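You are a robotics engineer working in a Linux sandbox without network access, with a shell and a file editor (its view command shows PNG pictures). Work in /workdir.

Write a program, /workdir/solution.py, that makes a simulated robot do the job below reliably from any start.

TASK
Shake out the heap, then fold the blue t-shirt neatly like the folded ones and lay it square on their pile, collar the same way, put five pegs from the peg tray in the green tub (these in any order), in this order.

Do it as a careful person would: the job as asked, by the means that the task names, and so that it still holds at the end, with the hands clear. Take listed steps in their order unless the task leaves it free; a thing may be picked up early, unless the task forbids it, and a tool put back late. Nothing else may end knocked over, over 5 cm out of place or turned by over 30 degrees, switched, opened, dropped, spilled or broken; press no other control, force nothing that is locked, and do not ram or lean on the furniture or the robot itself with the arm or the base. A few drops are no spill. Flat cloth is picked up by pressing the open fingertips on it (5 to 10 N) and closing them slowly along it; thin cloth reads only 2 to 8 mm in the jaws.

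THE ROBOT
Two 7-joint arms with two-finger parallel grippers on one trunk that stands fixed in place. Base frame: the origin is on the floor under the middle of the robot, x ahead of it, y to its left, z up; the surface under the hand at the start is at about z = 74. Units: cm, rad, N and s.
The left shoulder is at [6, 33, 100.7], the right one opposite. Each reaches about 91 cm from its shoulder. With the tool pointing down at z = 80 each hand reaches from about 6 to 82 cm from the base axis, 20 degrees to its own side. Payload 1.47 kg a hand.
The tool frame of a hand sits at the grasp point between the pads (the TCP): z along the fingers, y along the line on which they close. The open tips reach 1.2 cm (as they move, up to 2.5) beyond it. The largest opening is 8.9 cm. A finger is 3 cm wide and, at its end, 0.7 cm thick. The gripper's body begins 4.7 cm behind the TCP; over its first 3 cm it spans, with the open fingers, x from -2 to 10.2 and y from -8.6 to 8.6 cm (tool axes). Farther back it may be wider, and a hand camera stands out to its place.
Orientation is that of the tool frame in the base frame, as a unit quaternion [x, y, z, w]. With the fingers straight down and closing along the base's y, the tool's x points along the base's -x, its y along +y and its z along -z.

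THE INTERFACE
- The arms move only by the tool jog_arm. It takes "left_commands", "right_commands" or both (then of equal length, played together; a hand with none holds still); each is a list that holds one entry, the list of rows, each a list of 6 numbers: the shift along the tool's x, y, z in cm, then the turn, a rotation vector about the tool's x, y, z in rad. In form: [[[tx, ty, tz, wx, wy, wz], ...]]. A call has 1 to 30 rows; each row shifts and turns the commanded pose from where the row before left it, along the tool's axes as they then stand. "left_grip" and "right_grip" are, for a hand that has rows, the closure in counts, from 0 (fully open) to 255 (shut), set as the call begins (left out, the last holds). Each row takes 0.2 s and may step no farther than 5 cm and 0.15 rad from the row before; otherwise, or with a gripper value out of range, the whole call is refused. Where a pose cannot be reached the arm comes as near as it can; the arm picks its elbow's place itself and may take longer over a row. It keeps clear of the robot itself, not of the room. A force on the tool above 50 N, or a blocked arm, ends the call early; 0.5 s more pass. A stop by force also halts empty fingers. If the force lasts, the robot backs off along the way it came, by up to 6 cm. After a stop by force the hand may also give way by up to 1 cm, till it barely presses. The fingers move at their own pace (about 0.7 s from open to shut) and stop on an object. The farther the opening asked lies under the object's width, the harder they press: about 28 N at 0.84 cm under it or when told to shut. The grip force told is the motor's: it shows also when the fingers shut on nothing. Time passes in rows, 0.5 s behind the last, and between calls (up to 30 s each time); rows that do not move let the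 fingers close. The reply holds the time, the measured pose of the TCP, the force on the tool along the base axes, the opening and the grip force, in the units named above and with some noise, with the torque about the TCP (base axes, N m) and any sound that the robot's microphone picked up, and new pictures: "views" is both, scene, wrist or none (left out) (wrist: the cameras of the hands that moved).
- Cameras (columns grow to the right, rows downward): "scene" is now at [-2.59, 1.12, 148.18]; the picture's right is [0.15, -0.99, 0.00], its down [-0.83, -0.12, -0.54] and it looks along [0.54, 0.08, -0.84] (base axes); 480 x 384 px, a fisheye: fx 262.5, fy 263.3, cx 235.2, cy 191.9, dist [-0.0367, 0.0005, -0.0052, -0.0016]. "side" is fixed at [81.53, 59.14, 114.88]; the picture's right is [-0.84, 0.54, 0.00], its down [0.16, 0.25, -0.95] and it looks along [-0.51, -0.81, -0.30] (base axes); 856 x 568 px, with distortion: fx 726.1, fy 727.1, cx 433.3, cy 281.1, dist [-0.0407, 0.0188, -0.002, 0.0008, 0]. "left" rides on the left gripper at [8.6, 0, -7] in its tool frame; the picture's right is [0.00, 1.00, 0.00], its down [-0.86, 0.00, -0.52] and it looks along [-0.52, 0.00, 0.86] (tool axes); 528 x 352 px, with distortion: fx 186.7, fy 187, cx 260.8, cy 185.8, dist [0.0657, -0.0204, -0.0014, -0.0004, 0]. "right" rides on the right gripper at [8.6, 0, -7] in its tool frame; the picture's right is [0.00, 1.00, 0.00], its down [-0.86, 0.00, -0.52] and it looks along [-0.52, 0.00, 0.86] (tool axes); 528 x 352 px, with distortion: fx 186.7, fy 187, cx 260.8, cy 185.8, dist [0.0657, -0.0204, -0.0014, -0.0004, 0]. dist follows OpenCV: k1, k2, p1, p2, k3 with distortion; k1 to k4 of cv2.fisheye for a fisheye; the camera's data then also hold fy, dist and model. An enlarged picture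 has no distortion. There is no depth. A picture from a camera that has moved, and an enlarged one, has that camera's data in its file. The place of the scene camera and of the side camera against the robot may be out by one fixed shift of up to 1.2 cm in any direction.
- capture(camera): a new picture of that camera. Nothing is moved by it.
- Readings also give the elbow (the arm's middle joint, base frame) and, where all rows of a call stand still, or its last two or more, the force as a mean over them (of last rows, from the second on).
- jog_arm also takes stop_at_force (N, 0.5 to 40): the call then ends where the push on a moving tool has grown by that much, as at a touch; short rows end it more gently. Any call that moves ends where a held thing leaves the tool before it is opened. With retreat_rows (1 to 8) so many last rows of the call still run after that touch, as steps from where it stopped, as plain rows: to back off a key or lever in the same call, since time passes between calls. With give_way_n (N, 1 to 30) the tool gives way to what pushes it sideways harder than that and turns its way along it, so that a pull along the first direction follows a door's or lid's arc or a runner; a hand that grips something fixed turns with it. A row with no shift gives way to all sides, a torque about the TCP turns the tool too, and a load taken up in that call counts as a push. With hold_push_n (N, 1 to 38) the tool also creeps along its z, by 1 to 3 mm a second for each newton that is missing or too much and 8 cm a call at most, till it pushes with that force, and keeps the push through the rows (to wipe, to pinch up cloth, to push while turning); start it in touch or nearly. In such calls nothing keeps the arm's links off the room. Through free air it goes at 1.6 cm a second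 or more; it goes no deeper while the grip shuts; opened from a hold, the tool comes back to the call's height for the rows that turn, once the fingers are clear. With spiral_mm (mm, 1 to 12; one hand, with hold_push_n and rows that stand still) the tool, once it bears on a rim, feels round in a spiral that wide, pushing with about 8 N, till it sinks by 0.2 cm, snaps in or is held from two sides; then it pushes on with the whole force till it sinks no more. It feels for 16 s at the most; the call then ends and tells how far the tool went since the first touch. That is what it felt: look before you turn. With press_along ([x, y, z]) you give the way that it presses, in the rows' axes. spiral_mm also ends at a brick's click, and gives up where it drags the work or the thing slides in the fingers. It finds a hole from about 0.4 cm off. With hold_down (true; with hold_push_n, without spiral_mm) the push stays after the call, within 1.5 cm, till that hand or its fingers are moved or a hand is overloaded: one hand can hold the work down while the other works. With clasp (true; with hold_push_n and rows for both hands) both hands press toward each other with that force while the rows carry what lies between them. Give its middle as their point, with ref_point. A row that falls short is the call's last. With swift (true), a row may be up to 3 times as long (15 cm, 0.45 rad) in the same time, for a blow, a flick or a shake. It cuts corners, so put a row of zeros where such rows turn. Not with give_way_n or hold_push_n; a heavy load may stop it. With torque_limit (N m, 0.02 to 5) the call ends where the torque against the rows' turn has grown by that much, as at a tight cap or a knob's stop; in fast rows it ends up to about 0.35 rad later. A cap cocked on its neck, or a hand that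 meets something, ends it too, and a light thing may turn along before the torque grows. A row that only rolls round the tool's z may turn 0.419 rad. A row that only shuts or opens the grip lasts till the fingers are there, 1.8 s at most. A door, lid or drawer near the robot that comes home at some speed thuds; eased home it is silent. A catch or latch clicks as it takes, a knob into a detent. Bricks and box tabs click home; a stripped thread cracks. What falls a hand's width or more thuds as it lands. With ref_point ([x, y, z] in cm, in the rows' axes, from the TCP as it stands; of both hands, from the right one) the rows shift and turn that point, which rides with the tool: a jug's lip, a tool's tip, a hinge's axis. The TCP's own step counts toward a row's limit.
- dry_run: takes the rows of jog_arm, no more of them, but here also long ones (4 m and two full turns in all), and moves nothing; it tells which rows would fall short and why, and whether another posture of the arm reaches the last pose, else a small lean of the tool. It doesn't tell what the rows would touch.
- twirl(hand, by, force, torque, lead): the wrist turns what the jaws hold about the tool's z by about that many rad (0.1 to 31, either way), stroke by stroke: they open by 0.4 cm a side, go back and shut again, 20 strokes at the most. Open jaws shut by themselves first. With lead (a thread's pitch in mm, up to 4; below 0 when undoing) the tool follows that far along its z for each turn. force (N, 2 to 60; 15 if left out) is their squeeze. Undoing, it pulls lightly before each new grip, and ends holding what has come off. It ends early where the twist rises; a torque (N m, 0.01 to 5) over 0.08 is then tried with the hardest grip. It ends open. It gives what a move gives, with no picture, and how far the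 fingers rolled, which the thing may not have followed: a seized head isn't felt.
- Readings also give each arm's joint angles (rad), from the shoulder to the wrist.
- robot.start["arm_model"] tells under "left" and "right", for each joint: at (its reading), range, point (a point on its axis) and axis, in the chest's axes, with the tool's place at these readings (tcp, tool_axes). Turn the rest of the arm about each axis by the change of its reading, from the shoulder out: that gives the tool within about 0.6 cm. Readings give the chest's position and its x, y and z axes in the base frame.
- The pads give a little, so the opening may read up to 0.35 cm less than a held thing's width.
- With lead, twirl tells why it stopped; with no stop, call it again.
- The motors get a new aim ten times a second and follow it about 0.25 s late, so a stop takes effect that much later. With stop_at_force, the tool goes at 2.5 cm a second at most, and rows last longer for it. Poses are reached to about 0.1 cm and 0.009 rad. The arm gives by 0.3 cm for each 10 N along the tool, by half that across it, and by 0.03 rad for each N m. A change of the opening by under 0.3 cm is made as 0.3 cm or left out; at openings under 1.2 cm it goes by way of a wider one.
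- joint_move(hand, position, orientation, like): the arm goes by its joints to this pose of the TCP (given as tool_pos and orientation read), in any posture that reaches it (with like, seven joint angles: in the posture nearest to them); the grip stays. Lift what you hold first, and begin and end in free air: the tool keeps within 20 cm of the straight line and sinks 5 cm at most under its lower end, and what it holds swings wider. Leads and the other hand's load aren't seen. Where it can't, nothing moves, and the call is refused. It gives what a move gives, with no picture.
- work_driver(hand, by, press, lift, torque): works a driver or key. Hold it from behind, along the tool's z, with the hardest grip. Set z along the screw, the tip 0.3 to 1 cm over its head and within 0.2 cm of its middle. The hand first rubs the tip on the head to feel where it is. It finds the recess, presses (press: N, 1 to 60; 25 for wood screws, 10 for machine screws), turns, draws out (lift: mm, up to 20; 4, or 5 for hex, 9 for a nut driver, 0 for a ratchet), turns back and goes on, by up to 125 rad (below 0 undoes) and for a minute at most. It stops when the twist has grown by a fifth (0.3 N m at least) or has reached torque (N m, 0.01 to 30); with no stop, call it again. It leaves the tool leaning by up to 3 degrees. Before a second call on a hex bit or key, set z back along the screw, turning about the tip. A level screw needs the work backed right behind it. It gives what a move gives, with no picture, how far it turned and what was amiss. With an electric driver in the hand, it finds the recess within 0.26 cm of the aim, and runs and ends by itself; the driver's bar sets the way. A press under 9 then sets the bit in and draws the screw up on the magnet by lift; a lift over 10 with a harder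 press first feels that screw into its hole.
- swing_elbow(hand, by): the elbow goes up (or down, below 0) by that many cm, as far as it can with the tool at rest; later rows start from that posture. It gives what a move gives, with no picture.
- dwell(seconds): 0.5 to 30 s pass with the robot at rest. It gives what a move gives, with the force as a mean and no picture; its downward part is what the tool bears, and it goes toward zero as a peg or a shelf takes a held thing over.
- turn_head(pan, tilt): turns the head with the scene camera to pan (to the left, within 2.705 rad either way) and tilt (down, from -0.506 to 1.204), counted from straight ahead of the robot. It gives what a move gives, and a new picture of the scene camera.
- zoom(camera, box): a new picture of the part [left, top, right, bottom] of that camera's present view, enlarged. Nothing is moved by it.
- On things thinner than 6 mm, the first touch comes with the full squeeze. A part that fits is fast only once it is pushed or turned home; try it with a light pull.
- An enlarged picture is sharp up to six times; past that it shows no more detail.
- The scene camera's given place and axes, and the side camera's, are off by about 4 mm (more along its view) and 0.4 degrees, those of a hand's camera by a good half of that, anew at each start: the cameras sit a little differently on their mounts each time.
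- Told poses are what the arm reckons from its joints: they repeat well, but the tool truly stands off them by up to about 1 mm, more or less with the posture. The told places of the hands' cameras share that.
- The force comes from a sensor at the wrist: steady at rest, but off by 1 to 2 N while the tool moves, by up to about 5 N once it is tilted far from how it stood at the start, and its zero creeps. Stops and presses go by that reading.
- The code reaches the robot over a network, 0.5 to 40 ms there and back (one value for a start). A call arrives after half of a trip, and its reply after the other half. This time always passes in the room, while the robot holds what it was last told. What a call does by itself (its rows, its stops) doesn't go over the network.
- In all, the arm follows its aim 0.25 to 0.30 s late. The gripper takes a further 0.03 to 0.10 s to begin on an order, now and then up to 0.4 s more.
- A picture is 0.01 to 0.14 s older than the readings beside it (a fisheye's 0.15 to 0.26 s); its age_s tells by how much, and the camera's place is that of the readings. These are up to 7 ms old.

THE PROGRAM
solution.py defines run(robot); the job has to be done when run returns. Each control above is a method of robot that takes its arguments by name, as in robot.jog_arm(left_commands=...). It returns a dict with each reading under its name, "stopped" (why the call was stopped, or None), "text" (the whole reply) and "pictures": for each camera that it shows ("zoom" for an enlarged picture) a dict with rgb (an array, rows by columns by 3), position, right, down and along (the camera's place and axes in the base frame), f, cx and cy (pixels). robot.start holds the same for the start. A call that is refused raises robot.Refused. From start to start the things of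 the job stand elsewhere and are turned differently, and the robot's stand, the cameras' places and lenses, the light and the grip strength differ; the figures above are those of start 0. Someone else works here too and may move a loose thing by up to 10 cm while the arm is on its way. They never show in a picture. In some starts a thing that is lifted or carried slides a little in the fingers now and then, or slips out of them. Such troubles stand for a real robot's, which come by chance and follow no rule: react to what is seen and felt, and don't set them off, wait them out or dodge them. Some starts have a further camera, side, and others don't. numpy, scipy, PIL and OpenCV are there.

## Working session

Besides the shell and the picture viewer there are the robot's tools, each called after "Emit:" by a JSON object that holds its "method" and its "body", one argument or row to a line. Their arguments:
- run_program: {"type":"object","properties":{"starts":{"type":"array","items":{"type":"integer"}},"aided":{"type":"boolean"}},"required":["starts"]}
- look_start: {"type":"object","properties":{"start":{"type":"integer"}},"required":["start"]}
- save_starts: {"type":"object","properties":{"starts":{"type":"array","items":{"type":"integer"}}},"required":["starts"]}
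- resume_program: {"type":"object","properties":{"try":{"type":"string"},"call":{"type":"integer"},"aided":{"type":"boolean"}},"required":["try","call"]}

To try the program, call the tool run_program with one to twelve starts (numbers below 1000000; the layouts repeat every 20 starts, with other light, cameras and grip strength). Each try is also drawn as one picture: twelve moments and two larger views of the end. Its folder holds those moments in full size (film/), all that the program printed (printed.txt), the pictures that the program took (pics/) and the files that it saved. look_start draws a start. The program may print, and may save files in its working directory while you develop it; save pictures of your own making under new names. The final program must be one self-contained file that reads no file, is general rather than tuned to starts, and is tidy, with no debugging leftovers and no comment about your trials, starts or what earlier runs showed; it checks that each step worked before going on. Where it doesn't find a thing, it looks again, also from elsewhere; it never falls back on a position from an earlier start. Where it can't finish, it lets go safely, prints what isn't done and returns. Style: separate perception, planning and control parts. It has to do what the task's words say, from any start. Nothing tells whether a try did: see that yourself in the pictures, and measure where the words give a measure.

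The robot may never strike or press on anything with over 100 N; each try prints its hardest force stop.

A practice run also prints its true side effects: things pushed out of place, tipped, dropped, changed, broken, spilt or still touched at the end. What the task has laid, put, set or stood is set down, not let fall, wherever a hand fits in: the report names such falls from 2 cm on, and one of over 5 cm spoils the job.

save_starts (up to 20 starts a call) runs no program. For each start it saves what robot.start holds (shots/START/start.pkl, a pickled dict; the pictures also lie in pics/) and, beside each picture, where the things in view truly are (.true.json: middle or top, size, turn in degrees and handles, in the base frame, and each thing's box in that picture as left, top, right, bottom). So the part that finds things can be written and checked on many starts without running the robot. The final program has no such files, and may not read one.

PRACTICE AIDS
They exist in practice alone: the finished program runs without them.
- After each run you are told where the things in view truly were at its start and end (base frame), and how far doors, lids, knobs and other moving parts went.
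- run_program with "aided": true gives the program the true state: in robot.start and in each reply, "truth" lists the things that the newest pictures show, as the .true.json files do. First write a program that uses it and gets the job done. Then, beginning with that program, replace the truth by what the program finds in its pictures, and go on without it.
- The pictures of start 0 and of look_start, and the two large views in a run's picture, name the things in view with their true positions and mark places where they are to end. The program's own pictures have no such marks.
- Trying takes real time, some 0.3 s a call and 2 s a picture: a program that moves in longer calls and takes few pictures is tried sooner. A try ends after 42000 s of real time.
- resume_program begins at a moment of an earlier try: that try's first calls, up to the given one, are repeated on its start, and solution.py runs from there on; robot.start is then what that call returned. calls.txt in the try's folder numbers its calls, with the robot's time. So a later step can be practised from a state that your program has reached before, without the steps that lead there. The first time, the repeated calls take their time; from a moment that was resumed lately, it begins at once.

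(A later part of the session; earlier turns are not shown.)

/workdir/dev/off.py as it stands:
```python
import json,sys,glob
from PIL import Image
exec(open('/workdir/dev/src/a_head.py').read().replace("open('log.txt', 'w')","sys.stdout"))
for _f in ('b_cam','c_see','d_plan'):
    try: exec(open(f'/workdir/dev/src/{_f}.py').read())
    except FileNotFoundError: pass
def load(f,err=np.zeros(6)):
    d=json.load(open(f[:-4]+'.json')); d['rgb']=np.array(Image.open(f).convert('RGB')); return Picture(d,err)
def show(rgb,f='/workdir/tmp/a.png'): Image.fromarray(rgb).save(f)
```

View /workdir/tmp/a.png

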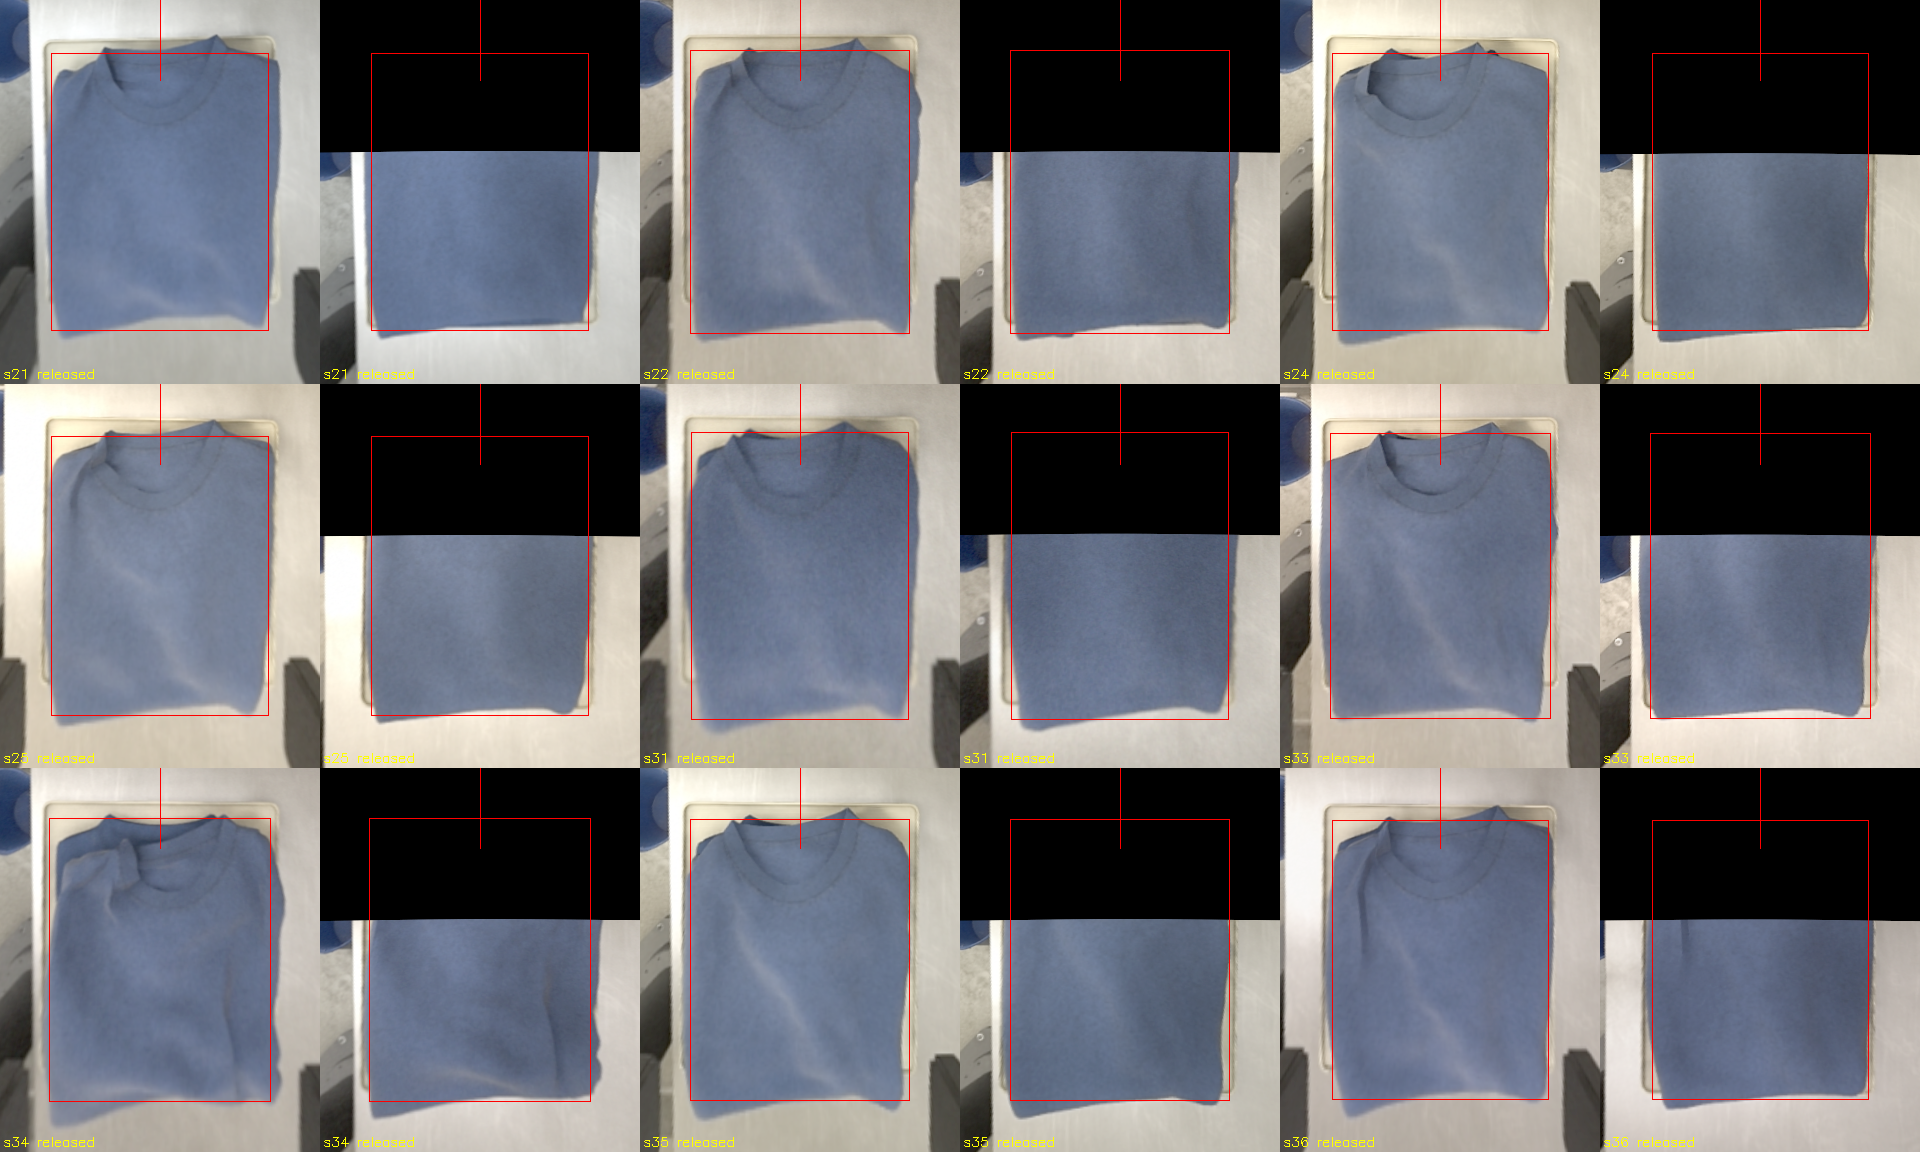

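```bash
cd /workdir; for k in 33 34; do echo "=== $k"; grep -E "survey|rim L|slid tray|torque|   pile|TROUBLE|STOPPED|SHORT|REFUSED|STACK" runs/035_start$k/log.txt | grep -v "'name'" | cut -c1-230; done; echo; grep -E "survey|rim L|slid tray|torque|   pile|TROUBLE|STOPPED|SHORT|REFUSED|STACK" runs/035_start22/log.txt | grep -v "'name'" | cut -c1-200
```

```text
=== 33
survey edge 26.8 top 78.33 pile <[50.3 54.8] 2.9 [34.9 27.6]> tray <[50.3 54.9] 2.3 [36.9 34. ]> pegs <[ 38.4 -29.9] -13.7 [15.1 21. ]> tub <[ 57.2 -32.5] -4.1 [12.1 15.1]> middle <[26.8  9.7] 0.0 > lane <[31.3 12. ] 0.0 >
   pile <[50.4 54.7] 2.9 [34.9 27.6]> tray <[50.4 54.9] 2.3 [36.9 33.9]>
[164 296.2s 6966] rim L [37.  37.4 74.4] 0.48 [-1.1 -2.1  0. ] R [ 42. -32. 102.] 2.37 [0.  0.1 0.1] j1j3 [-0.2  0.1] [0. 0.]
[166 317.3s 7023] slid tray L [72.2 25.6 74.6] 0.48 [-1.9  0.3 -0.2] R [ 42. -32. 102.] 2.37 [ 0.  -0.1  0.4] j1j3 [0.1 0.1] [0. 0.]
   torque [-0.18, 0.07, -0.67] True None
[172 325.9s 7033] rim L [51.5 55.5 74.6] 0.48 [ 3.3 -2.8  0.6] R [ 42. -32. 102.] 2.37 [0.2 0.2 0.5] j1j3 [-0.3 -0.2] [0. 0.]
[173 335.0s 7057] slid tray L [37.5 41.1 74.6] 0.48 [0.8 2.8 3.3] R [ 42. -32. 102.] 2.37 [0.2 0.2 0.7] j1j3 [-0.1 -0.1] [0. 0.]
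   torque [0.36, 0.04, -0.64] True None
[179 346.8s 7072] rim L [71.3 40.7 74.7] 0.45 [-4.1  0.1  1.1] R [ 42. -32. 102.] 2.37 [-0.2  0.4  0.5] j1j3 [-0.1 -0.1] [0. 0.]
[180 351.1s 7084] slid tray L [62.3 40.5 74.8] 0.45 [6.5 0.3 1. ] R [ 42. -32. 102.] 2.37 [-0.2  0.3  0.4] j1j3 [-0.1 -0.1] [0. 0.]
   torque [0.06, -0.17, 0.0] True None
   pile <[45.  40.1] 90.0 [35.7 27.5]> tray <[45.3 40.7] 89.4 [36.9 33.9]>
   STACK scoop 0.0417 [ 9.9 -1. ] beyond 1.19
[219 414.3s 7972] rim L [62.2 40.5 74.5] 0.48 [ 0.2 -0.1 -0.4] R [ 42. -32. 102.] 2.76 [0.  0.4 0.2] j1j3 [-0.1 -0.1] [0. 0.]
[220 418.5s 8071] slid tray L [71.1 40.6 74.5] 0.45 [-5.8 -0.1  2.7] R [ 42. -32. 102.] 2.76 [-0.1  0.1  0.4] j1j3 [-0.1 -0.1] [0. 0.]
   torque [-0.08, 0.02, -0.09] True None
[226 428.5s 8185] rim L [37.5 40.9 74.6] 0.48 [ 2.6 -0.3 -0.1] R [ 42. -32. 102.] 2.76 [-0.2  0.   0.4] j1j3 [ 0.  -0.3] [0. 0.]
[227 430.3s 8223] slid tray L [38.1 42.8 74.6] 0.45 [0.5 3.6 2.7] R [ 42. -32. 102.] 2.76 [0.  0.1 0.4] j1j3 [ 0.1 -0.3] [0. 0.]
   torque [-0.03, 0.03, 0.06] False stopped in row 4 (left hand): the force on the tool changed by as much as was asked; the commanded pose now lies on the row's line, as far along as the tool got
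   pile <[53.9 42.1] 85.3 [37.3 29.6]> tray <[54.2 42.1] 87.0 [39.3 34.2]>
[236 444.9s 8366] rim L [37.6 42.9 74.7] 0.45 [ 5.6 -0.8 -0.2] R [ 42. -32. 102.] 2.76 [-0.1  0.1  0.5] j1j3 [ 0.  -0.3] [0. 0.]
[237 446.9s 8399] slid tray L [38.1 44.9 74.7] 0.45 [-1.5  1.7  2.1] R [ 42. -32. 102.] 2.76 [0.1 0.  0.1] j1j3 [ 0.1 -0.4] [0. 0.]
   torque [0.19, 0.04, 0.32] False stopped in row 6 (left hand): the force on the tool changed by as much as was asked; the commanded pose now lies on the row's line, as far along as the tool got
   pile <[54.  43.4] 82.8 [37.2 29.5]> tray <[53.3 43.5] 83.9 [39.2 35.7]>
[246 459.2s 8446] rim L [35.5 45.4 74.5] 0.0 [-0.3 -0.4 -0.3] R [ 42. -32. 102.] 2.76 [ 0.  -0.1  0.3] j1j3 [ 0.  -0.4] [0. 0.]
   pile <[53.9 43.4] 82.7 [37.3 29.5]> tray <[53.3 43.5] 83.9 [39.3 35.7]>
[255 471.6s 8460] rim L [35.7 45.4 74.5] 0.0 [-0.1  0.  -0.2] R [ 42. -32. 102.] 2.76 [0.1 0.2 0.3] j1j3 [ 0.  -0.4] [0. 0.]
   pile <[54.  43.5] 82.8 [37.3 29.6]> tray <[53.4 43.5] 84.0 [39.3 35.7]>
=== 34
survey edge 26.6 top 78.19 pile <[58.9 62.9] -2.9 [34.9 27.5]> tray <[58.9 63.2] -4.0 [36.9 34. ]> pegs <[ 36.  -21.4] -2.3 [15.  20.9]> tub <[ 53.6 -26.5] 21.0 [12.3 15.1]> middle <[26.6 17.2] 0.0 > lane <[31.1 20.5] 0.0 >
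   pile <[58.9 63. ] -3.0 [34.8 27.5]> tray <[58.9 63.2] -4.1 [36.8 34. ]>
[136 250.1s 6190] rim L [43.6 47.3 74.6] 0.49 [0.6 2.3 0.2] R [ 42.  -31.9 101.9] 2.32 [-0.4  0.1 -0.4] j1j3 [-0.2 -0.1] [ 0. -0.]
[138 274.1s 6258] slid tray L [72.5 33.9 74.7] 0.49 [-4.1 -0.6  2.6] R [ 41.9 -32.  101.9] 2.32 [-0.1  0.3 -0.4] j1j3 [ 0. -0.] [ 0. -0.]
   torque [-0.25, 0.16, -0.42] True None
[144 283.2s 6269] rim L [51.7 63.9 74.6] 0.49 [ 3.6 -1.  -0.5] R [ 42.  -31.9 101.9] 2.32 [-0.4  0.  -0.6] j1j3 [-0.4 -0.3] [ 0. -0.]
[145 293.8s 6299] slid tray L [37.5 45.  74.7] 0.46 [0.6 3.8 2.6] R [ 42.  -31.9 101.9] 2.32 [-0.4  0.4 -0.7] j1j3 [-0.1 -0.3] [ 0. -0.]
   torque [0.5, 0.07, 0.05] True None
[151 304.9s 6313] rim L [71.3 44.3 74.6] 0.46 [-3.3 -0.9  1.1] R [ 42.  -32.  101.9] 2.32 [-0.4  0.  -0.3] j1j3 [-0.1 -0.1] [ 0. -0.]
[152 309.3s 6325] slid tray L [61.9 43.9 74.6] 0.49 [ 5.2 -0.5 -0.2] R [ 42.  -31.9 101.9] 2.32 [-0.1  0.2 -0.2] j1j3 [-0.1 -0.1] [ 0. -0.]
   torque [0.2, -0.16, -0.04] True None
   pile <[45.5 44.1] 89.2 [35.4 27.7]> tray <[45.  44.2] 88.9 [36.8 34. ]>
   STACK scoop 0.0220 [8.9 1. ] beyond 1.73
[191 378.1s 7308] rim L [61.9 43.9 74.5] 0.49 [0.4 0.3 0. ] R [ 42. -32. 102.] 2.77 [-0.6  0.  -0.5] j1j3 [-0.1 -0.1] [0. 0.]
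[192 382.4s 7405] slid tray L [71.1 43.9 74.5] 0.46 [-6.  -0.5  3.3] R [ 41.9 -32.  102. ] 2.77 [-0.7  0.3 -0.1] j1j3 [-0.1 -0.1] [0. 0.]
   torque [-0.37, 0.17, -0.16] True None
[198 391.6s 7501] rim L [37.4 44.6 74.7] 0.49 [ 3.3 -1.9  0.8] R [ 42. -32. 102.] 2.77 [ 0.   0.4 -0.4] j1j3 [-0.  -0.3] [0. 0.]
[199 402.0s 7749] slid tray L [50.7 63.5 74.7] 0.49 [-6.  -5.3  7.9] R [ 41.9 -32.  102. ] 2.77 [ 0.   0.  -0.6] j1j3 [-0.3 -0.4] [0. 0.]
   torque [-0.09, 0.14, 0.15] True None
[205 411.6s 7882] rim L [71.6 33.5 74.6] 0.49 [-5.   0.8  1.5] R [ 42. -32. 102.] 2.77 [-0.1  0.1 -0.3] j1j3 [ 0. -0.] [0. 0.]
[207 430.7s 8367] slid tray L [31.5 41.5 74.6] 0.49 [ 0.8 -1.3  3.9] R [ 42. -32. 102.] 2.77 [-0.3  0.1 -0.4] j1j3 [-0.1 -0.1] [0. 0.]
   torque [-0.06, 0.11, 0.34] False stopped in row 18 (left hand): the force on the tool changed by as much as was asked; the commanded pose now lies on the row's line, as far along as the tool got
   pile <[44.1 57.3] 0.0 [38.8 29.8]> tray <[44.1 58.6] -1.1 [40.8 33.4]>
[216 444.1s 8496] rim L [29.8 41.7 76.7] 0.0 [-0.9 -0.4 -0.2] R [ 42. -32. 102.] 2.77 [ 0.1  0.5 -0.3] j1j3 [-0.3  0. ] [0. 0.]
   pile <[44.1 57.3] 0.0 [38.6 29.9]> tray <[44.1 58.6] -1.7 [40.6 33.5]>
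[225 455.8s 8554] rim L [29.7 41.9 76.8] 0.0 [-0.4 -0.3  0.3] R [ 42. -32. 102.] 2.77 [-0.5  0.5 -0.1] j1j3 [-0.3  0. ] [0. 0.]
   pile <[44.2 57.3] 0.0 [38.5 29.8]> tray <[44.2 58.6] -1.7 [40.5 33.5]>
[234 467.5s 8619] rim L [29.7 41.9 76.8] 0.0 [-0.1 -0.3 -0.5] R [ 42. -32. 102.] 2.77 [-0.2  0.3 -0.4] j1j3 [-0.3  0. ] [0. 0.]
   pile <[44.2 57.3] 0.0 [38.6 29.8]> tray <[44.2 58.6] -1.7 [40.6 33.4]>

survey edge 27.2 top 78.3 pile <[51.5 62.9] -2.1 [34.5 27.3]> tray <[51.5 63. ] -2.7 [36.5 33.7]> pegs <[ 37.3 -27.4] 7.4 [15.  20.9]> tub <[ 53.9 -26.5] 0.0 [12.  14.8]> middle <[27.2 14.6] 0.0 > lan
   pile <[51.5 63. ] -2.5 [34.5 27.3]> tray <[51.5 63. ] -2.5 [36.5 33.6]>
[143 257.0s 6208] rim L [36.8 46.8 74.5] 0.48 [0.4 0.9 0.5] R [ 42. -32. 102.] 2.35 [ 0.3 -0.1 -0.4] j1j3 [-0.3 -0.1] [0. 0.]
[145 278.5s 6273] slid tray L [72.1 33.8 74.6] 0.44 [-1.7  0.8  0.2] R [ 42. -32. 102.] 2.35 [ 0.   0.3 -0.3] j1j3 [-0.  0.] [0. 0.]
   torque [-0.33, 0.17, -0.54] True None
[151 288.6s 6286] rim L [51.5 63.6 74.5] 0.48 [ 1.6 -2.   1. ] R [ 42. -32. 102.] 2.35 [ 0.2  0.2 -0.4] j1j3 [-0.4 -0.3] [0. 0.]
[152 298.5s 6316] slid tray L [37.8 46.1 74.6] 0.48 [0.8 4.3 3.2] R [ 42. -32. 102.] 2.35 [-0.1  0.3 -0.2] j1j3 [-0.1 -0.3] [0. 0.]
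   torque [0.03, 0.04, -0.33] True None
[158 311.0s 6332] rim L [71.3 46.1 74.5] 0.44 [-1.8 -0.1  0. ] R [ 42. -32. 102.] 2.35 [ 0.   0.5 -0.3] j1j3 [-0.1 -0.1] [0. 0.]
[159 315.3s 6345] slid tray L [62.1 45.9 74.5] 0.48 [ 3.6  0.4 -0.2] R [ 42. -32. 102.] 2.35 [ 0.1  0.4 -0.2] j1j3 [-0.1 -0.1] [0. 0.]
   torque [-0.02, -0.16, 0.02] True None
   pile <[45.4 45.6] 90.0 [35.3 27.3]> tray <[45.3 45.9] 90.0 [36.5 33.6]>
   STACK scoop 0.0369 [ 9.6 -0.5] beyond 1.12
[198 378.6s 7304] rim L [62.1 45.9 74.6] 0.48 [ 1.4  0.2 -0.2] R [ 42. -32. 102.] 2.73 [ 0.2  0.1 -0.7] j1j3 [-0.1 -0.1] [0. 0.]
[199 382.8s 7406] slid tray L [71.  46.  74.6] 0.44 [-5.2 -0.3  3.1] R [ 41.9 -32.  102. ] 2.73 [ 0.3  0.2 -0.5] j1j3 [-0.1 -0.1] [0. 0.]
   torque [-0.09, 0.05, -0.08] True None
[205 392.3s 7479] rim L [37.5 46.  74.6] 0.48 [-0.5 -0.7  1.9] R [ 42. -32. 102.] 2.73 [ 0.5  0.2 -0.5] j1j3 [ 0.  -0.4] [0. 0.]
[206 402.2s 7696] slid tray L [51.3 63.1 74.6] 0.44 [-2.5 -3.   3.3] R [ 42. -32. 102.] 2.73 [ 0.3 -0.1 -0.4] j1j3 [-0.3 -0.4] [0. 0.]
   torque [-0.34, 0.36, 0.0] True None
[212 410.8s 7764] rim L [72.1 33.2 74.6] 0.44 [-0.2  2.3  0.1] R [ 42. -32. 102.] 2.73 [ 0.5  0.  -0.6] j1j3 [ 0. -0.] [0. 0.]
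[214 432.4s 8262] slid tray L [36.5 46.7 74.7] 0.44 [-5.7 -7.1  8.9] R [ 42. -32. 102.] 2.73 [ 0.5  0.1 -0.7] j1j3 [-0.2 -0.2] [0. 0.]
   torque [-0.15, 0.07, 0.14] True None
```

```bash
cd /workdir; cat tmp/x5.py; cat tmp/w11.py; cat tmp/x4.py; cat dev/runs.py | head -40
```

```text
exec(open('/workdir/dev/off.py').read()); exec(open('/workdir/dev/runs.py').read())
names='red orange green cyan neck'.split()
for d in sorted(glob.glob('/workdir/runs/029_start*')+glob.glob('/workdir/runs/030_start*')+glob.glob('/workdir/runs/033_start*')):
    zs,notes=parse(d); out=[]
    for n in notes:
        T=n['truth']
        if T is None: continue
        near=lambda h:(lambda dd:names[dd.argmin()][0].upper()+('%d'%dd.min() if dd.min()>5 else ''))(distances(T,n[h]))
        if n['tag']=='hang':
            h=max(SIDE,key=lambda h:n[h][2]); out.append(f"{h[0]}:{near(h)} {np.round(n[h][2]-T[:,2]).astype(int).tolist()}")
        if n['tag'] in('two-hand hang','hem hang'): out.append(f"{'h' if n['tag'][0]=='h' else ''}{near('left')}+{near('right')}/{norm(n['left']-n['right']):.0f}")
    print(d[-11:].replace('_start',' s'),' | '.join(out))
exec(open('/workdir/dev/off.py').read()); exec(open('/workdir/dev/runs.py').read())
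# run index starts: the index-th laid state
run=sys.argv[1]; n=int(sys.argv[2]); ims=[]
for k in map(int,sys.argv[3:]):
    zs,notes=parse(f'/workdir/runs/{run}_start{k}')
    c=[z for z in zs if z['note'] and z['note']['tag']=='laid' and z['call']-z['note']['call']<3]
    if len(c)>n:
        z=c[n]; y=(z['note']['left'][1]+z['note']['right'][1])/2
        im=topview(z,box=(18,92,y-40,y+40),cell=0.22)
        for h in SIDE: cv2.circle(im,z['px'](z['note'][h]),6,(255,255,255),1)
        ims.append(im)
sheet([im[:336,:363] for im in ims],4)
exec(open('/workdir/dev/off.py').read()); exec(open('/workdir/dev/runs.py').read())
# run tag index starts: top view at that note with the following pinch marked
run,tag=sys.argv[1:3]; n=int(sys.argv[3]); ims=[]
for k in map(int,sys.argv[4:]):
    zs,notes=parse(f'/workdir/runs/{run}_start{k}')
    c=[z for z in zs if z['note'] and z['note']['tag']==tag and z['call']-z['note']['call']<3]
    if len(c)>n:
        z=c[n]; y=plan_middle(z['room']).origin[1]
        im=topview(z,box=(16,92,y-40,y+40),cell=0.22)
        nx=[m for m in notes if m['call']>z['call'] and m['tag']=='shut']
        for h in SIDE:
            if nx and nx[0][h][2]<80: cv2.circle(im,z['px'](nx[0][h]),7,(255,255,0),1)
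        ims.append(im)
sheet([im[:345,:363] for im in ims],int(__import__('os').environ.get('COLS',4)))
# exec after off.py: parse a run folder
import re,ast
def nums(s): return [float(x) for x in re.findall(r'-?\d+\.?\d*(?:e-?\d+)?',s)]
def parse(d):
    L=open(d+'/log.txt').read().split('\n'); notes=[]; room=None; err=np.zeros(6)
    for i,l in enumerate(L):
        m=re.match(r'\[(\d+) ([\d.]+)s \d+\] (.*?) L (\[.*?\]) ([\d.]+) (\[.*?\]) R (\[.*?\]) ([\d.]+)',l)
        if m:
            n=dict(call=int(m[1]),tag=m[3],left=vec(*nums(m[4])),right=vec(*nums(m[7])),lo=float(m[5]),ro=float(m[8]),truth=None)
            if L[i+1].startswith('      hem'): n['truth']=np.array(nums(L[i+1].split('open')[0])).reshape(5,3)
            notes.append(n)
        if l.startswith('survey'):
            b=[Box(v[:2],np.radians(v[2]),v[3:]) for v in map(nums,re.findall(r'<(.*?)>',l)[:4])]; e=nums(l)[:2]
            room=Room(e[0],b[0],e[1],b[1],b[2],b[3])
        if l.startswith('   anchors'):
            v=nums(l)[-6:]; err=np.r_[v[:3],np.radians(v[3:])]
    calls=[l.split() for l in open(d+'/calls.txt')]; zc=[int(c[0]) for c in calls if len(c)>3 and c[3]=='zoom']
    zs=sorted(glob.glob(d+'/pics/*zoom.png')); zc=zc[len(zc)-len(zs):]; out=[]
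    for c,f in zip(zc,zs):
        prev=[n for n in notes if n['call']<=c]
        out.append(dict(call=c,file=f,note=prev[-1] if prev else None,err=err,room=room,start=int(d.split('start')[-1])))
    return out,notes
def topview(z,box=(18,98,-38,52),cell=0.27,marks=True,h=74.6):
    P=Plan(load(z['file'],z['err']),h,box,cell); im=np.ascontiguousarray((255*(P.rgb[::-1,::-1]/255.)**0.62).astype(np.uint8))
    px=lambda p:(int((box[3]-p[1])/cell),int((box[1]-p[0])/cell)); z['px']=px
    n=z['note']
    if marks and n and n['truth'] is not None and z['call']-n['call']<3:
        for p,c in zip(n['truth'],[(255,0,0),(255,120,0),(0,255,0),(0,255,255),(255,0,255)]): cv2.circle(im,px(p),3,c,-1)
    cv2.putText(im,f"s{z['start']} c{z['call']} {n['tag'] if n else ''}",(3,im.shape[0]-5),0,0.45,(255,255,0),1)
    return im
def sheet(ims,cols):
    ims=list(ims)
    while len(ims)%cols: ims.append(ims[0]*0)
    show(np.vstack([np.hstack(ims[i:i+cols]) for i in range(0,len(ims),cols)]))
```

```bash
cd /workdir; sed -i "s#glob.glob('/workdir/runs/029_start\*')+glob.glob('/workdir/runs/030_start\*')+glob.glob('/workdir/runs/033_start\*')#sum([glob.glob('/workdir/runs/%s_start*'%r) for r in sys.argv[1:]],[])#" tmp/x5.py; python3 tmp/x5.py 035; for k in 27 28 37 24 34; do echo == $k; grep -E "pinch \[|shut L|next" runs/035_start$k/log.txt | head -24 | cut -c1-150; done
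```

```text
035 s21 r:G [72, 52, 1, 64, 31] | R+G/72 | C+G/62 | hR+O/44
035 s22 r:G [71, 51, 1, 62, 30] | R+G/66 | C+G/61 | hR+O/46
035 s24 r:G [69, 49, 0, 65, 32] | C+G/57 | hR+O/46
035 s25 r:G [73, 51, 1, 64, 31] | R+G/66 | C+G/61 | hR+O/44
035 s27 r:G [76, 55, -2, 66, 33] | R9+G/60 | R9+N5/46 | R8+G/55 | R8+O/27
035 s28 r:G [72, 51, -1, 65, 31] | R+G/50 | R+O/41 | N+O/62
035 s31 r:G [73, 52, 1, 64, 32] | R+G/69 | C+G/62 | hR+O/45
035 s33 r:G [71, 51, 1, 63, 30] | R+G/69 | C+G/62 | hR+O/43 | hR+O/44 | hR+O/43
035 s34 r:G [70, 49, -1, 64, 29] | C+G/57 | hR+O/44 | hR+O/44
035 s35 r:G [72, 51, 1, 63, 31] | R+G/67 | C+G/60 | hR+O/45
035 s36 r:G [72, 51, 1, 64, 31] | R+G/66 | C+G/63 | hR+O/46
035 s37 r:G [75, 53, 0, 66, 31] | R12+G/62 | R11+O/39 | hN6+G/41 | hN6+G/41 | hN6+G/41 | N5+G/39
== 27
   pinch [['right', array([58.2, 17.7]), 9.29, 0.14, -0.22]]
[29 36.7s 282] shut L [ 42.  48. 102.] 8.09 [-0.3 -0.2  0.5] R [58.4 17.7 74.3] 0.4 [ 0.2 -1.1  7. ] j1j3 [-0.2 -0.2] [0.7 0.3]
   pinch [['left', array([27.1, -0.9]), -93.27, 0.0, 0.07]]
[37 56.4s 1076] shut L [27.2 -1.2 75.2] 0.68 [-1.1 -0.5  6.9] R [76.9 -7.5 93.9] 0.36 [ 0.1  0.1 -0.1] j1j3 [0.5 0.5] [0.2 0.3]
   next neck keeper left None
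   pinch [['right', array([53.1, -2.2]), 105.77, 0.0, -0.07]]
[57 100.3s 2490] shut L [76.  26.4 79. ] 0.6 [-0.3  0.1  0.3] R [53.4 -2.1 74.1] 0.44 [-0.1  0.   7.2] j1j3 [0.  0.1] [0.3 0.3]
   next neck keeper left None
   pinch [['right', array([ 50.1, -16.5]), -35.98, 0.0, 0.07]]
[76 143.1s 4193] shut L [76.1 26.5 79.1] 0.6 [-0.3 -0.2  0.4] R [ 50.3 -16.4  74.3] 0.72 [0.9 0.7 7.1] j1j3 [0.1 0. ] [0.2 0.1]
   next neck keeper left None
   pinch [['right', array([56.5, 16.1]), 73.3, 0.05, -0.05]]
[93 179.8s 5590] shut L [76.  26.5 79.1] 0.6 [-0.1 -0.4  0.5] R [56.8 16.4 74.1] 0.68 [ 1.4 -0.4  7.2] j1j3 [0.1 0. ] [0.6 0.3]
   next sleeve keeper left left
   pinch [['left', array([40.3, 14. ]), 35.91, 0.0, -0.07]]
[108 212.3s 6464] shut L [40.4 13.9 74.2] 0.4 [ 0.6 -1.1  5.9] R [76.1 -8.2 79. ] 0.64 [-0.2  0.2 -0.3] j1j3 [0.3 0.2] [0.3 0.1]
== 28
   pinch [['right', array([63.1, 22.5]), 33.73, 0.44, -0.17]]
[27 35.5s 279] shut L [ 42.  48. 102.] 7.97 [ 0.1  0.1 -0.3] R [63.3 22.7 74.9] 0.55 [ 0.5 -0.9  6.9] j1j3 [-0.1 -0.2] [0.7 0.2]
   pinch [['left', array([40.1,  5.8]), -69.29, 0.0, 0.07]]
[35 55.8s 1129] shut L [40.3  5.5 74.6] 0.77 [1.  1.1 7.2] R [82.6 -4.  94. ] 0.48 [ 0.8 -0.1 -0.2] j1j3 [0.4 0.3] [0.2 0.2]
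   next neck keeper left None
   pinch [['right', array([56.8, 13.5]), 117.78, 0.0, -0.07]]
[51 88.3s 2676] shut L [81.7 30.2 79.1] 0.67 [0.1 0.3 0.3] R [57.1 13.6 74.4] 0.43 [ 1.3 -0.3  7.8] j1j3 [0. 0.] [0.5 0.3]
   next sleeve keeper left None
   pinch [['left', array([53.9, 28. ]), 40.89, 0.0, -0.07]]
[71 135.7s 4931] shut L [54.2 28.1 74.2] 0.43 [0.  0.7 7. ] R [ 81.6 -11.2  79.1] 0.43 [ 0.8 -0.3 -0.1] j1j3 [ 0.1 -0. ] [ 0.3 -0. ]
   next lowest keeper None None
   pinch [['right', array([ 58. , -12.9]), 107.17, 0.0, -0.07]]
[90 178.2s 6082] shut L [81.6 30.2 79.1] 0.29 [0.8 0.1 0.4] R [ 58.3 -12.9  74.4] 0.48 [0.4 0.1 7.3] j1j3 [ 0.1 -0.1] [0.2 0.2]
== 37
   pinch [['right', array([58.2, 27.7]), 39.29, 0.46, -0.17]]
[27 36.6s 285] shut L [ 42.  48. 102.] 7.97 [ 0.   0.2 -0.1] R [58.4 27.9 74.8] 0.51 [-0.7 -0.6  6.9] j1j3 [-0.2 -0.2] [0.7 0.3]
   pinch [['left', array([26. , 12.1]), 26.75, 0.0, -0.07]]
[35 57.0s 1024] shut L [26.  11.9 74.2] 0.35 [-0.2  0.2  7.4] R [77.3  1.8 94.1] 0.51 [-0.1 -0.3 -0.5] j1j3 [0.4 0.5] [0.3 0.2]
   next neck keeper left None
   pinch [['right', array([50.6, 20.6]), 102.55, 0.03, -0.05]]
[55 95.8s 2131] shut L [76.2 36.1 79. ] 0.35 [0.  0.5 0.1] R [50.8 20.6 74.2] 0.41 [ 0.2 -0.2  7.3] j1j3 [ 0.2 -0.3] [0.6 0.4]
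   next HEM keeper left None
   pinch [['left', array([35.3, 33. ]), -135.39, 0.0, 0.07], ['right', array([35. , -2.3]), 134.61, 0.0, -0.07]]
[74 143.1s 3454] shut L [35.6 32.9 74.2] 0.43 [ 0.3 -0.2  6.7] R [35.4 -2.1 74.3] 0.59 [1.3 0.6 6.8] j1j3 [ 0.1 -0.1] [0.4 0.4]
   next lowest keeper None None
   pinch [['right', array([32.7, -5.4]), 129.86, 0.0, -0.07]]
[116 236.4s 6217] shut L [76.1 34.6 79. ] 0.35 [0.  0.3 0.2] R [32.9 -5.3 74.2] 0.59 [0.5 0.3 7.1] j1j3 [-0.2  0.4] [0.3 0.4]
== 24
   pinch [['right', array([63.2, 27.5]), 38.01, 0.66, -0.21]]
[27 35.6s 320] shut L [ 42.   48.  102.1] 8.07 [-0.3  0.  -0.3] R [63.3 27.8 75.1] 0.47 [-1.5 -0.4  6.7] j1j3 [-0.2 -0.2] [0.8 0.1]
   pinch [['left', array([37.8,  8.7]), -104.97, 0.0, 0.07]]
[35 59.4s 1252] shut L [38.   8.6 74.4] 0.6 [0.5 0.  7.7] R [82.3  1.7 93.9] 0.4 [-0.5 -0.5 -0.8] j1j3 [0.3 0.3] [0.3 0.2]
   next HEM keeper left None
   pinch [['left', array([46.4, 33.2]), -131.44, 0.0, 0.07], ['right', array([ 49.1, -10.5]), 138.56, 0.0, -0.07]]
[55 106.8s 2577] shut L [46.8 33.1 74.2] 0.4 [ 1.2 -1.1  6.5] R [ 49.3 -10.2  74.2] 0.45 [-0.2  0.3  7.1] j1j3 [-0.  0.] [0.2 0.2]
   pinch [['left', array([ 44.9, -11.2]), -39.49, 0.5, 0.17], ['right', array([64.3, -6.1]), 0.76, 0.0, 0.07]]
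[84 161.0s 4090] shut L [ 45.4 -11.5  75. ] 0.75 [0.  0.7 7.4] R [64.1 -6.  74.3] 0.33 [-0.9  1.2  7.6] j1j3 [0.6 0.2] [0.3 0.2]
   pinch [['right', array([50.6, 38. ]), 49.28, 0.7, -0.22], ['left', array([64.9, 29.9]), 1.16, 0.0, -0.07]]
[103 195.1s 5022] shut L [64.5 29.7 74.3] 0.28 [ 0.  -1.8  7. ] R [51.4 38.8 75. ] 0.25 [-0.4 -1.3  7. ] j1j3 [-0.   0.1] [0.9 0.2]
   pinch [['left', array([44.9, -4.5]), 4.77, 0.0, 0.07], ['right', array([65.1, -2.3]), 4.77, 0.0, 0.07]]
[147 303.1s 5973] shut L [45.1 -4.6 75.3] 0.95 [1.1 0.4 7.6] R [65.1 -2.2 74.8] 0.72 [-0.9 -0.4  7.1] j1j3 [0.4 0.4] [0.3 0.2]
== 34
   pinch [['right', array([62.7, 27.2]), 38.16, 0.61, -0.19]]
[29 41.3s 335] shut L [ 42.  48. 102.] 8.09 [ 0.3 -0.1 -0.4] R [62.7 27.5 75. ] 0.65 [0.6 0.4 6.3] j1j3 [-0.2 -0.2] [0.8 0.2]
   pinch [['left', array([38.9, 13.8]), 40.83, 0.0, -0.07]]
[37 67.6s 1357] shut L [39.1 13.6 74.3] 0.61 [ 1.6 -1.1  6.9] R [81.7  4.  94.1] 0.61 [-0.2  0.3 -0.4] j1j3 [0.2 0.3] [0.4 0.2]
   next HEM keeper left None
   pinch [['left', array([46.4, 35.7]), -134.28, 0.0, 0.07], ['right', array([46.9, -6.8]), 135.72, 0.0, -0.07]]
[57 111.3s 2652] shut L [46.7 35.7 74.2] 0.42 [ 1.6 -1.6  5.5] R [47.1 -6.5 74.2] 0.42 [0.1 0.9 7.1] j1j3 [-0. -0.] [0.3 0.3]
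   pinch [['left', array([44.3, -4.5]), -35.15, 0.5, 0.17], ['right', array([63.2, -1.9]), -0.0, 0.0, 0.07]]
[95 181.3s 4621] shut L [44.8 -4.7 75.2] 0.23 [0.7 0.1 7.4] R [62.9 -1.5 74.4] 0.34 [-0.5  1.   7.4] j1j3 [0.5 0.2] [0.3 0.2]
   pinch [['right', array([47.8, 36.3]), 49.71, 0.5, -0.17], ['left', array([64.2, 28.9]), -2.72, 0.0, -0.07]]
[120 224.4s 5850] shut L [64.  28.8 74.4] 0.46 [-1.1 -1.5  7.5] R [48.3 36.9 75. ] 0.46 [ 0.4 -0.8  6.9] j1j3 [0. 0.] [0.9 0.4]
   pinch [['left', array([42.4, -3.3]), 1.7, 0.0, 0.07], ['right', array([63.7, -0.9]), 1.7, 0.0, 0.07]]
[164 334.1s 6558] shut L [42.6 -3.4 74.4] 0.68 [ 1.4 -0.3  6.2] R [63.7 -0.6 74.7] 0.84 [-0.5  1.4  7. ] j1j3 [0.4 0.4] [0.3 0.2]
```

```bash
cd /workdir; python3 tmp/x4.py 035 trailed 0 24 27 28 34 37 21 22 25 31 33 35 36
```

```text
(no output)
```

View /workdir/tmp/a.png

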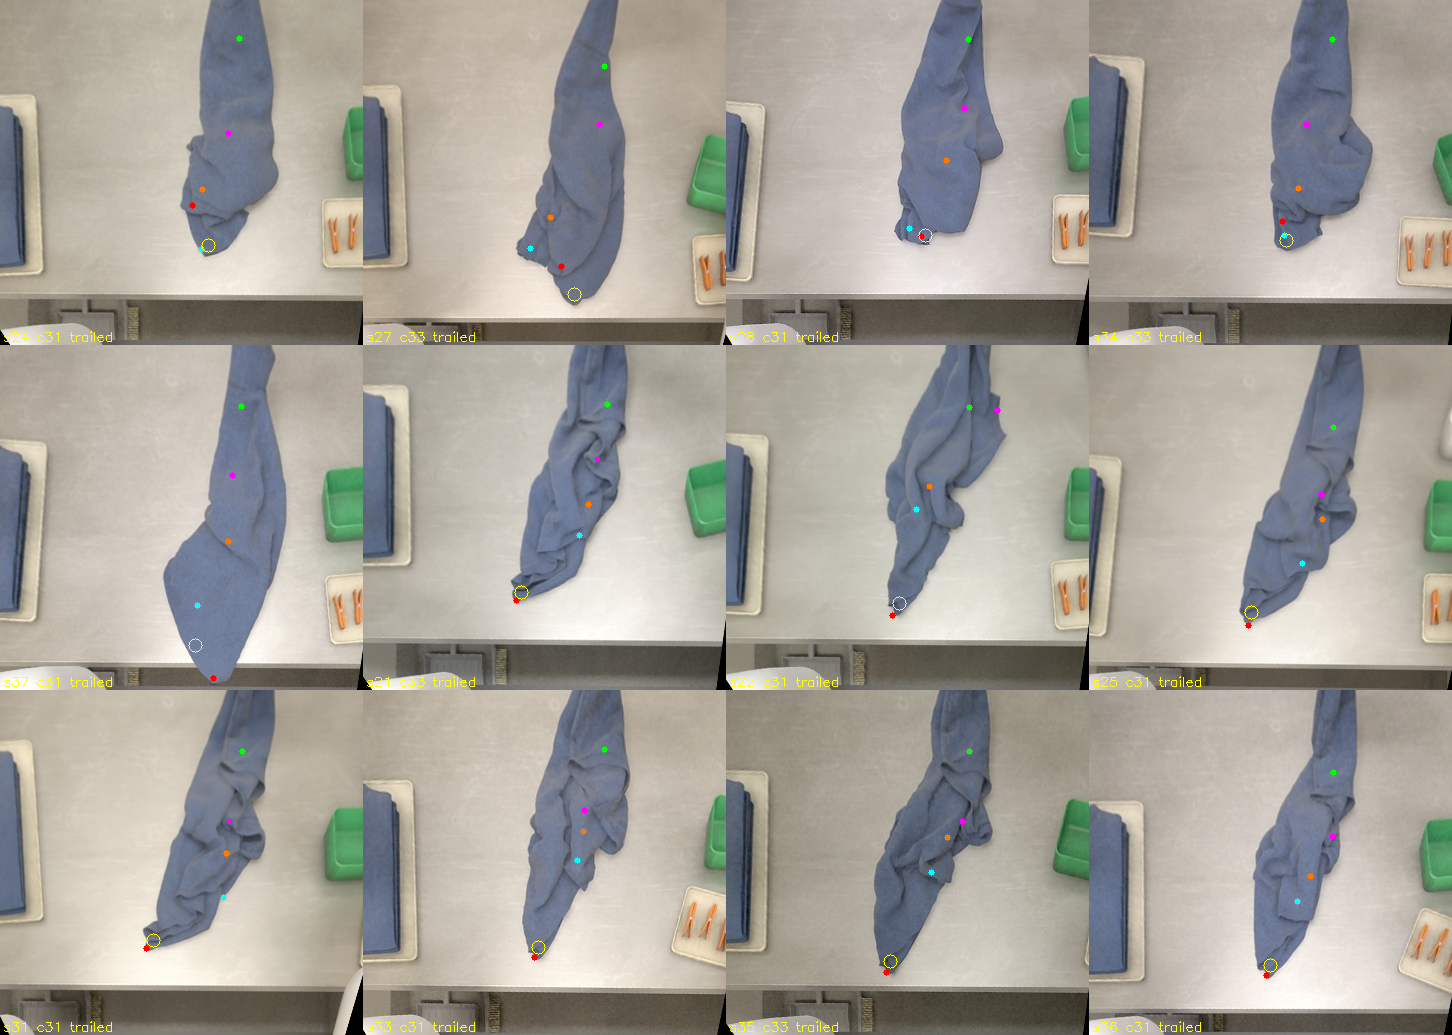

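```bash
cd /workdir; python3 tmp/x5.py 029 030 033; for k in 21 22 25 31 33 35 36 24 34 27 28 37; do echo == $k; grep -E "^   span" runs/035_start$k/log.txt | head -9 | awk '{printf "%s/%s ", $2, $4} END {print ""}'; done
```

```text
029 s10 l:G [66, 45, 1, 61, 30] | l:R [1, 39, 72, 50, 64] | R+G/59 | C+G/52 | hR+O/44
029 s11 r:G [71, 51, 1, 63, 31] | r:R [-1, 41, 74, 53, 67] | G+R/67 | G+C/60 | hO+R/42 | hR+O5/43
029 s12 l:G [72, 51, 1, 63, 30] | l:R [1, 39, 75, 52, 67] | R+G6/66 | C+G5/47 | hR+O/43 | hR+O/43
029 s13 r:G [73, 52, 1, 64, 31] | l:R [1, 40, 75, 55, 68] | R+N/67 | O+N/66 | O+C/69 | G+C/63 | hO+R/44 | hR+O/48
029 s14 l:N [69, 66, 27, 41, 4] | l:R [2, 40, 74, 54, 67] | l:G [75, 52, -2, 68, 35] | l:R [0, 44, 74, 47, 64] | R+G/65 | R+N10/61 | O+G12/47 | O+C/64 | l:G [66, 44, 0, 60, 32]
029 s15 l:G [72, 51, 1, 63, 30] | l:R [1, 40, 75, 53, 66] | R+G6/65 | C+G7/51 | hR+O/43 | hR+O/43 | R+O/41 | R+G/71 | C+G/61 | hR+O/41 | hR+O/42
029 s16 r:G [72, 51, 1, 63, 30] | l:R [0, 40, 75, 53, 68] | R+G10/63 | R+N/60 | O+N/63 | O+C/68 | l:G [75, 53, 0, 69, 37] | G+R/65 | hN6+C/46 | hN6+C/46
029 s17 l:N [68, 66, 26, 32, 2] | l:R [0, 35, 67, 53, 65] | R+N5/48 | R+G/59 | C+G/61 | hR+O/43 | hR+O/43
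029 s18 l:G [72, 51, 0, 63, 31] | l:R [1, 39, 75, 53, 66] | R+N7/60 | hO5+G/50 | hO6+G/50 | O+G/50 | C+G/60 | hR+O/43 | hR+O/43
029 s19 l:G [73, 52, 0, 64, 31] | l:R [0, 38, 74, 51, 65] | R+G/65 | C+G/56 | hR+O/44
/029 s8 l:N11 [72, 68, 29, 42, 10] | l:R [-2, 33, 70, 54, 67] | R+G/67 | C+G/55 | hR+O/43
/029 s9 l:N [68, 66, 27, 40, 3] | l:R [-2, 42, 76, 54, 68] | R+N/63 | O+N/59 | O+C/66 | G+C/62 | hO+R/45 | hO+R/45 | O+R/42 | O+C/68
030 s10 l:G [74, 53, 0, 65, 32] | l:R [0, 34, 69, 46, 60] | R+G/57 | C+G/58 | hR+O/47
030 s11 r:G [72, 51, 2, 63, 30] | r:R [0, 38, 74, 53, 66] | N+R/61 | N+O/61 | N+R/61 | N+O/55 | N+R/53
030 s12 l:G [72, 51, 1, 63, 31] | l:R [1, 39, 76, 52, 67] | R+N12/66 | O+N13/53 | O+C/66 | G+C/64 | hO+R/46 | hR+O/44
030 s13 r:G [71, 51, 1, 63, 31] | l:R [1, 38, 70, 51, 64] | R+N/62 | R+G/61 | R+N6/59 | O+N5/36 | R+N6/65 | R+C/42 | r:N8 [66, 58, 17, 42, 8]
030 s14 l:N [68, 66, 26, 40, 3] | l:R [-1, 42, 76, 54, 66] | R+G/70 | C+G/66 | hR+O/42
030 s15 l:G [72, 51, 1, 63, 30] | l:R [0, 41, 76, 53, 68] | R+N/64 | O+N/58 | O+C/67 | G+C/64 | hO+R/44 | hR+O/45
030 s16 r:G [72, 51, 1, 63, 31] | l:R [0, 41, 73, 50, 64] | R+G/62 | R+C/45 | R+G/64 | C+G/65 | hR+O/46
030 s17 l:N [69, 66, 27, 41, 4] | l:R [0, 42, 75, 54, 67] | R+G/70 | C+G/67 | hR+O/45
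030 s18 l:G [72, 51, 0, 63, 30] | l:R [0, 40, 75, 51, 66] | R+G/67 | C+G/58 | hR+O/45
030 s19 l:G [72, 51, 1, 63, 30] | l:R [1, 40, 75, 53, 66] | R+G12/64 | R+N/59 | O+N/59 | R+N/61 | R+G/70 | C+G/57 | hR+O/46
/030 s8 l:N9 [68, 62, 25, 42, 7] | l:R [-1, 33, 70, 51, 64] | R+N/57 | O+N/59 | R9+N/58 | O10+N/53 | R10+N/50 | O15+N/45 | l:O [-2, 2, 50, 53, 66]
/030 s9 l:N25 [39, 28, 28, 38, 24] | l:R [0, 21, 66, 53, 65] | R+N5/49 | R+G/53 | C+G/61 | hR+O/45
/033 s0 l:N [69, 66, 27, 41, 4] | r:R [-1, 42, 74, 52, 65] | N+R/64 | hO+R/40 | hR+O5/44
/033 s1 l:G [71, 51, 1, 63, 30] | r:R [1, 41, 76, 54, 68] | G9+R/63 | G9+C/48 | hO+R/36 | O5+R/34
033 s11 r:G [71, 50, 1, 62, 30] | r:R [-1, 40, 74, 53, 67] | N+R/62 | hN+R/50 | N+R/69 | hG+R/50
033 s13 r:G [73, 52, 1, 64, 31] | r:R [-1, 39, 73, 53, 65] | G+R/67 | G+C/62 | hO+R/42 | hR+O/46
033 s14 l:N5 [70, 66, 26, 42, 5] | r:R [-1, 43, 75, 51, 66] | N+R/62 | hO+R/38 | O+R/36 | O+N/52
/033 s2 l:G [71, 51, 1, 62, 30] | r:R [1, 40, 75, 53, 67] | G6+R/63 | G6+C/52 | hO+R/41 | hO+R/41 | hR+O/45
/033 s3 r:G [72, 51, 1, 63, 31] | r:R [-1, 41, 74, 53, 66] | N15+R/65 | hC+R/50 | C+R/48 | C+G/54 | hR+O/46
/033 s4 l:N [68, 66, 26, 31, 3] | r:R [2, 35, 70, 53, 63] | G+R/64 | G+C/56 | hO+R/44 | hR+O/45 | hR+O/45
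/033 s5 l:G [73, 52, 0, 64, 31] | r:R [0, 37, 71, 51, 65] | G+R/65 | G+C/57 | hO+R/43 | hR+O/43
/033 s6 l:N [69, 66, 27, 41, 4] | r:R [0, 40, 75, 50, 65] | G+R/66 | G+C/63 | hO+R/45 | hR+O/46
/033 s7 l:N [68, 65, 27, 32, 2] | r:R [2, 35, 69, 51, 62] | G+R/57 | G+C/49 | hO+R/45 | hR+O/46
/033 s8 l:N10 [70, 66, 29, 42, 9] | r:R [0, 29, 64, 48, 58] | N+R/53 | hC+R/50 | C+R/48 | C+G5/56
== 21
46.0/-0.3 49.99/-0.19 53.95/0.21 57.98/0.21 61.86/0.1 65.92/0.52 69.8/1.01 72.55/1.7 73.63/2.6 
== 22
45.94/-0.0 49.98/0.6 53.66/0.3 57.66/0.6 61.37/0.7 64.86/0.9 67.88/3.0 45.85/-0.11 49.76/0.5 
== 25
46.1/0.2 50.11/0.1 54.09/1.0 56.83/0.4 60.86/0.9 63.8/1.3 65.9/1.3 67.99/2.5 46.02/0.39 
== 31
46.11/0.4 50.09/0.6 53.74/0.4 57.78/0.5 61.75/1.1 64.28/0.8 67.52/1.4 69.34/1.7 70.56/2.9 
== 33
46.02/0.0 50.1/-0.1 54.09/0.2 58.01/0.7 61.49/0.5 65.44/0.6 69.08/2.0 70.37/3.1 45.73/1.1 
== 35
45.98/0.3 49.92/0.2 53.95/1.0 56.73/1.1 59.24/0.9 62.29/1.2 64.54/1.5 66.23/1.8 67.34/2.0 
== 36
45.98/0.3 50.0/0.9 53.05/0.9 56.06/1.5 57.68/0.8 60.9/1.1 63.47/1.3 65.57/1.8 66.71/2.0 
== 24
46.01/0.0 49.94/0.5 53.89/0.7 57.32/1.9 58.52/2.4 42.42/0.7 44.04/1.7 45.41/3.2 46.53/5.6 
== 34
46.05/0.51 49.98/1.2 52.32/0.31 56.3/2.2 57.49/2.1 58.77/3.1 41.83/0.5 43.4/2.6 44.49/4.8 
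== 27
46.03/0.7 49.51/1.0 52.24/0.4 56.22/0.9 59.25/1.3 61.42/2.7 36.7/0.7 40.17/0.5 44.13/1.4 
== 28
46.27/-0.1 50.12/1.4 51.92/2.91 30.04/0.91 33.08/0.51 37.02/0.8 40.29/1.6 41.61/1.8 42.87/3.6 
== 37
46.01/0.4 49.99/0.7 53.5/0.3 57.43/1.0 60.2/1.3 62.29/2.0 63.51/3.0 30.05/0.1 34.04/0.2 
```

```bash
cd /workdir; python3 tmp/x4.py 035 laid 0 24 27 28 34 37 21 22 25 31 33 35 36
```

```text
(no output)
```

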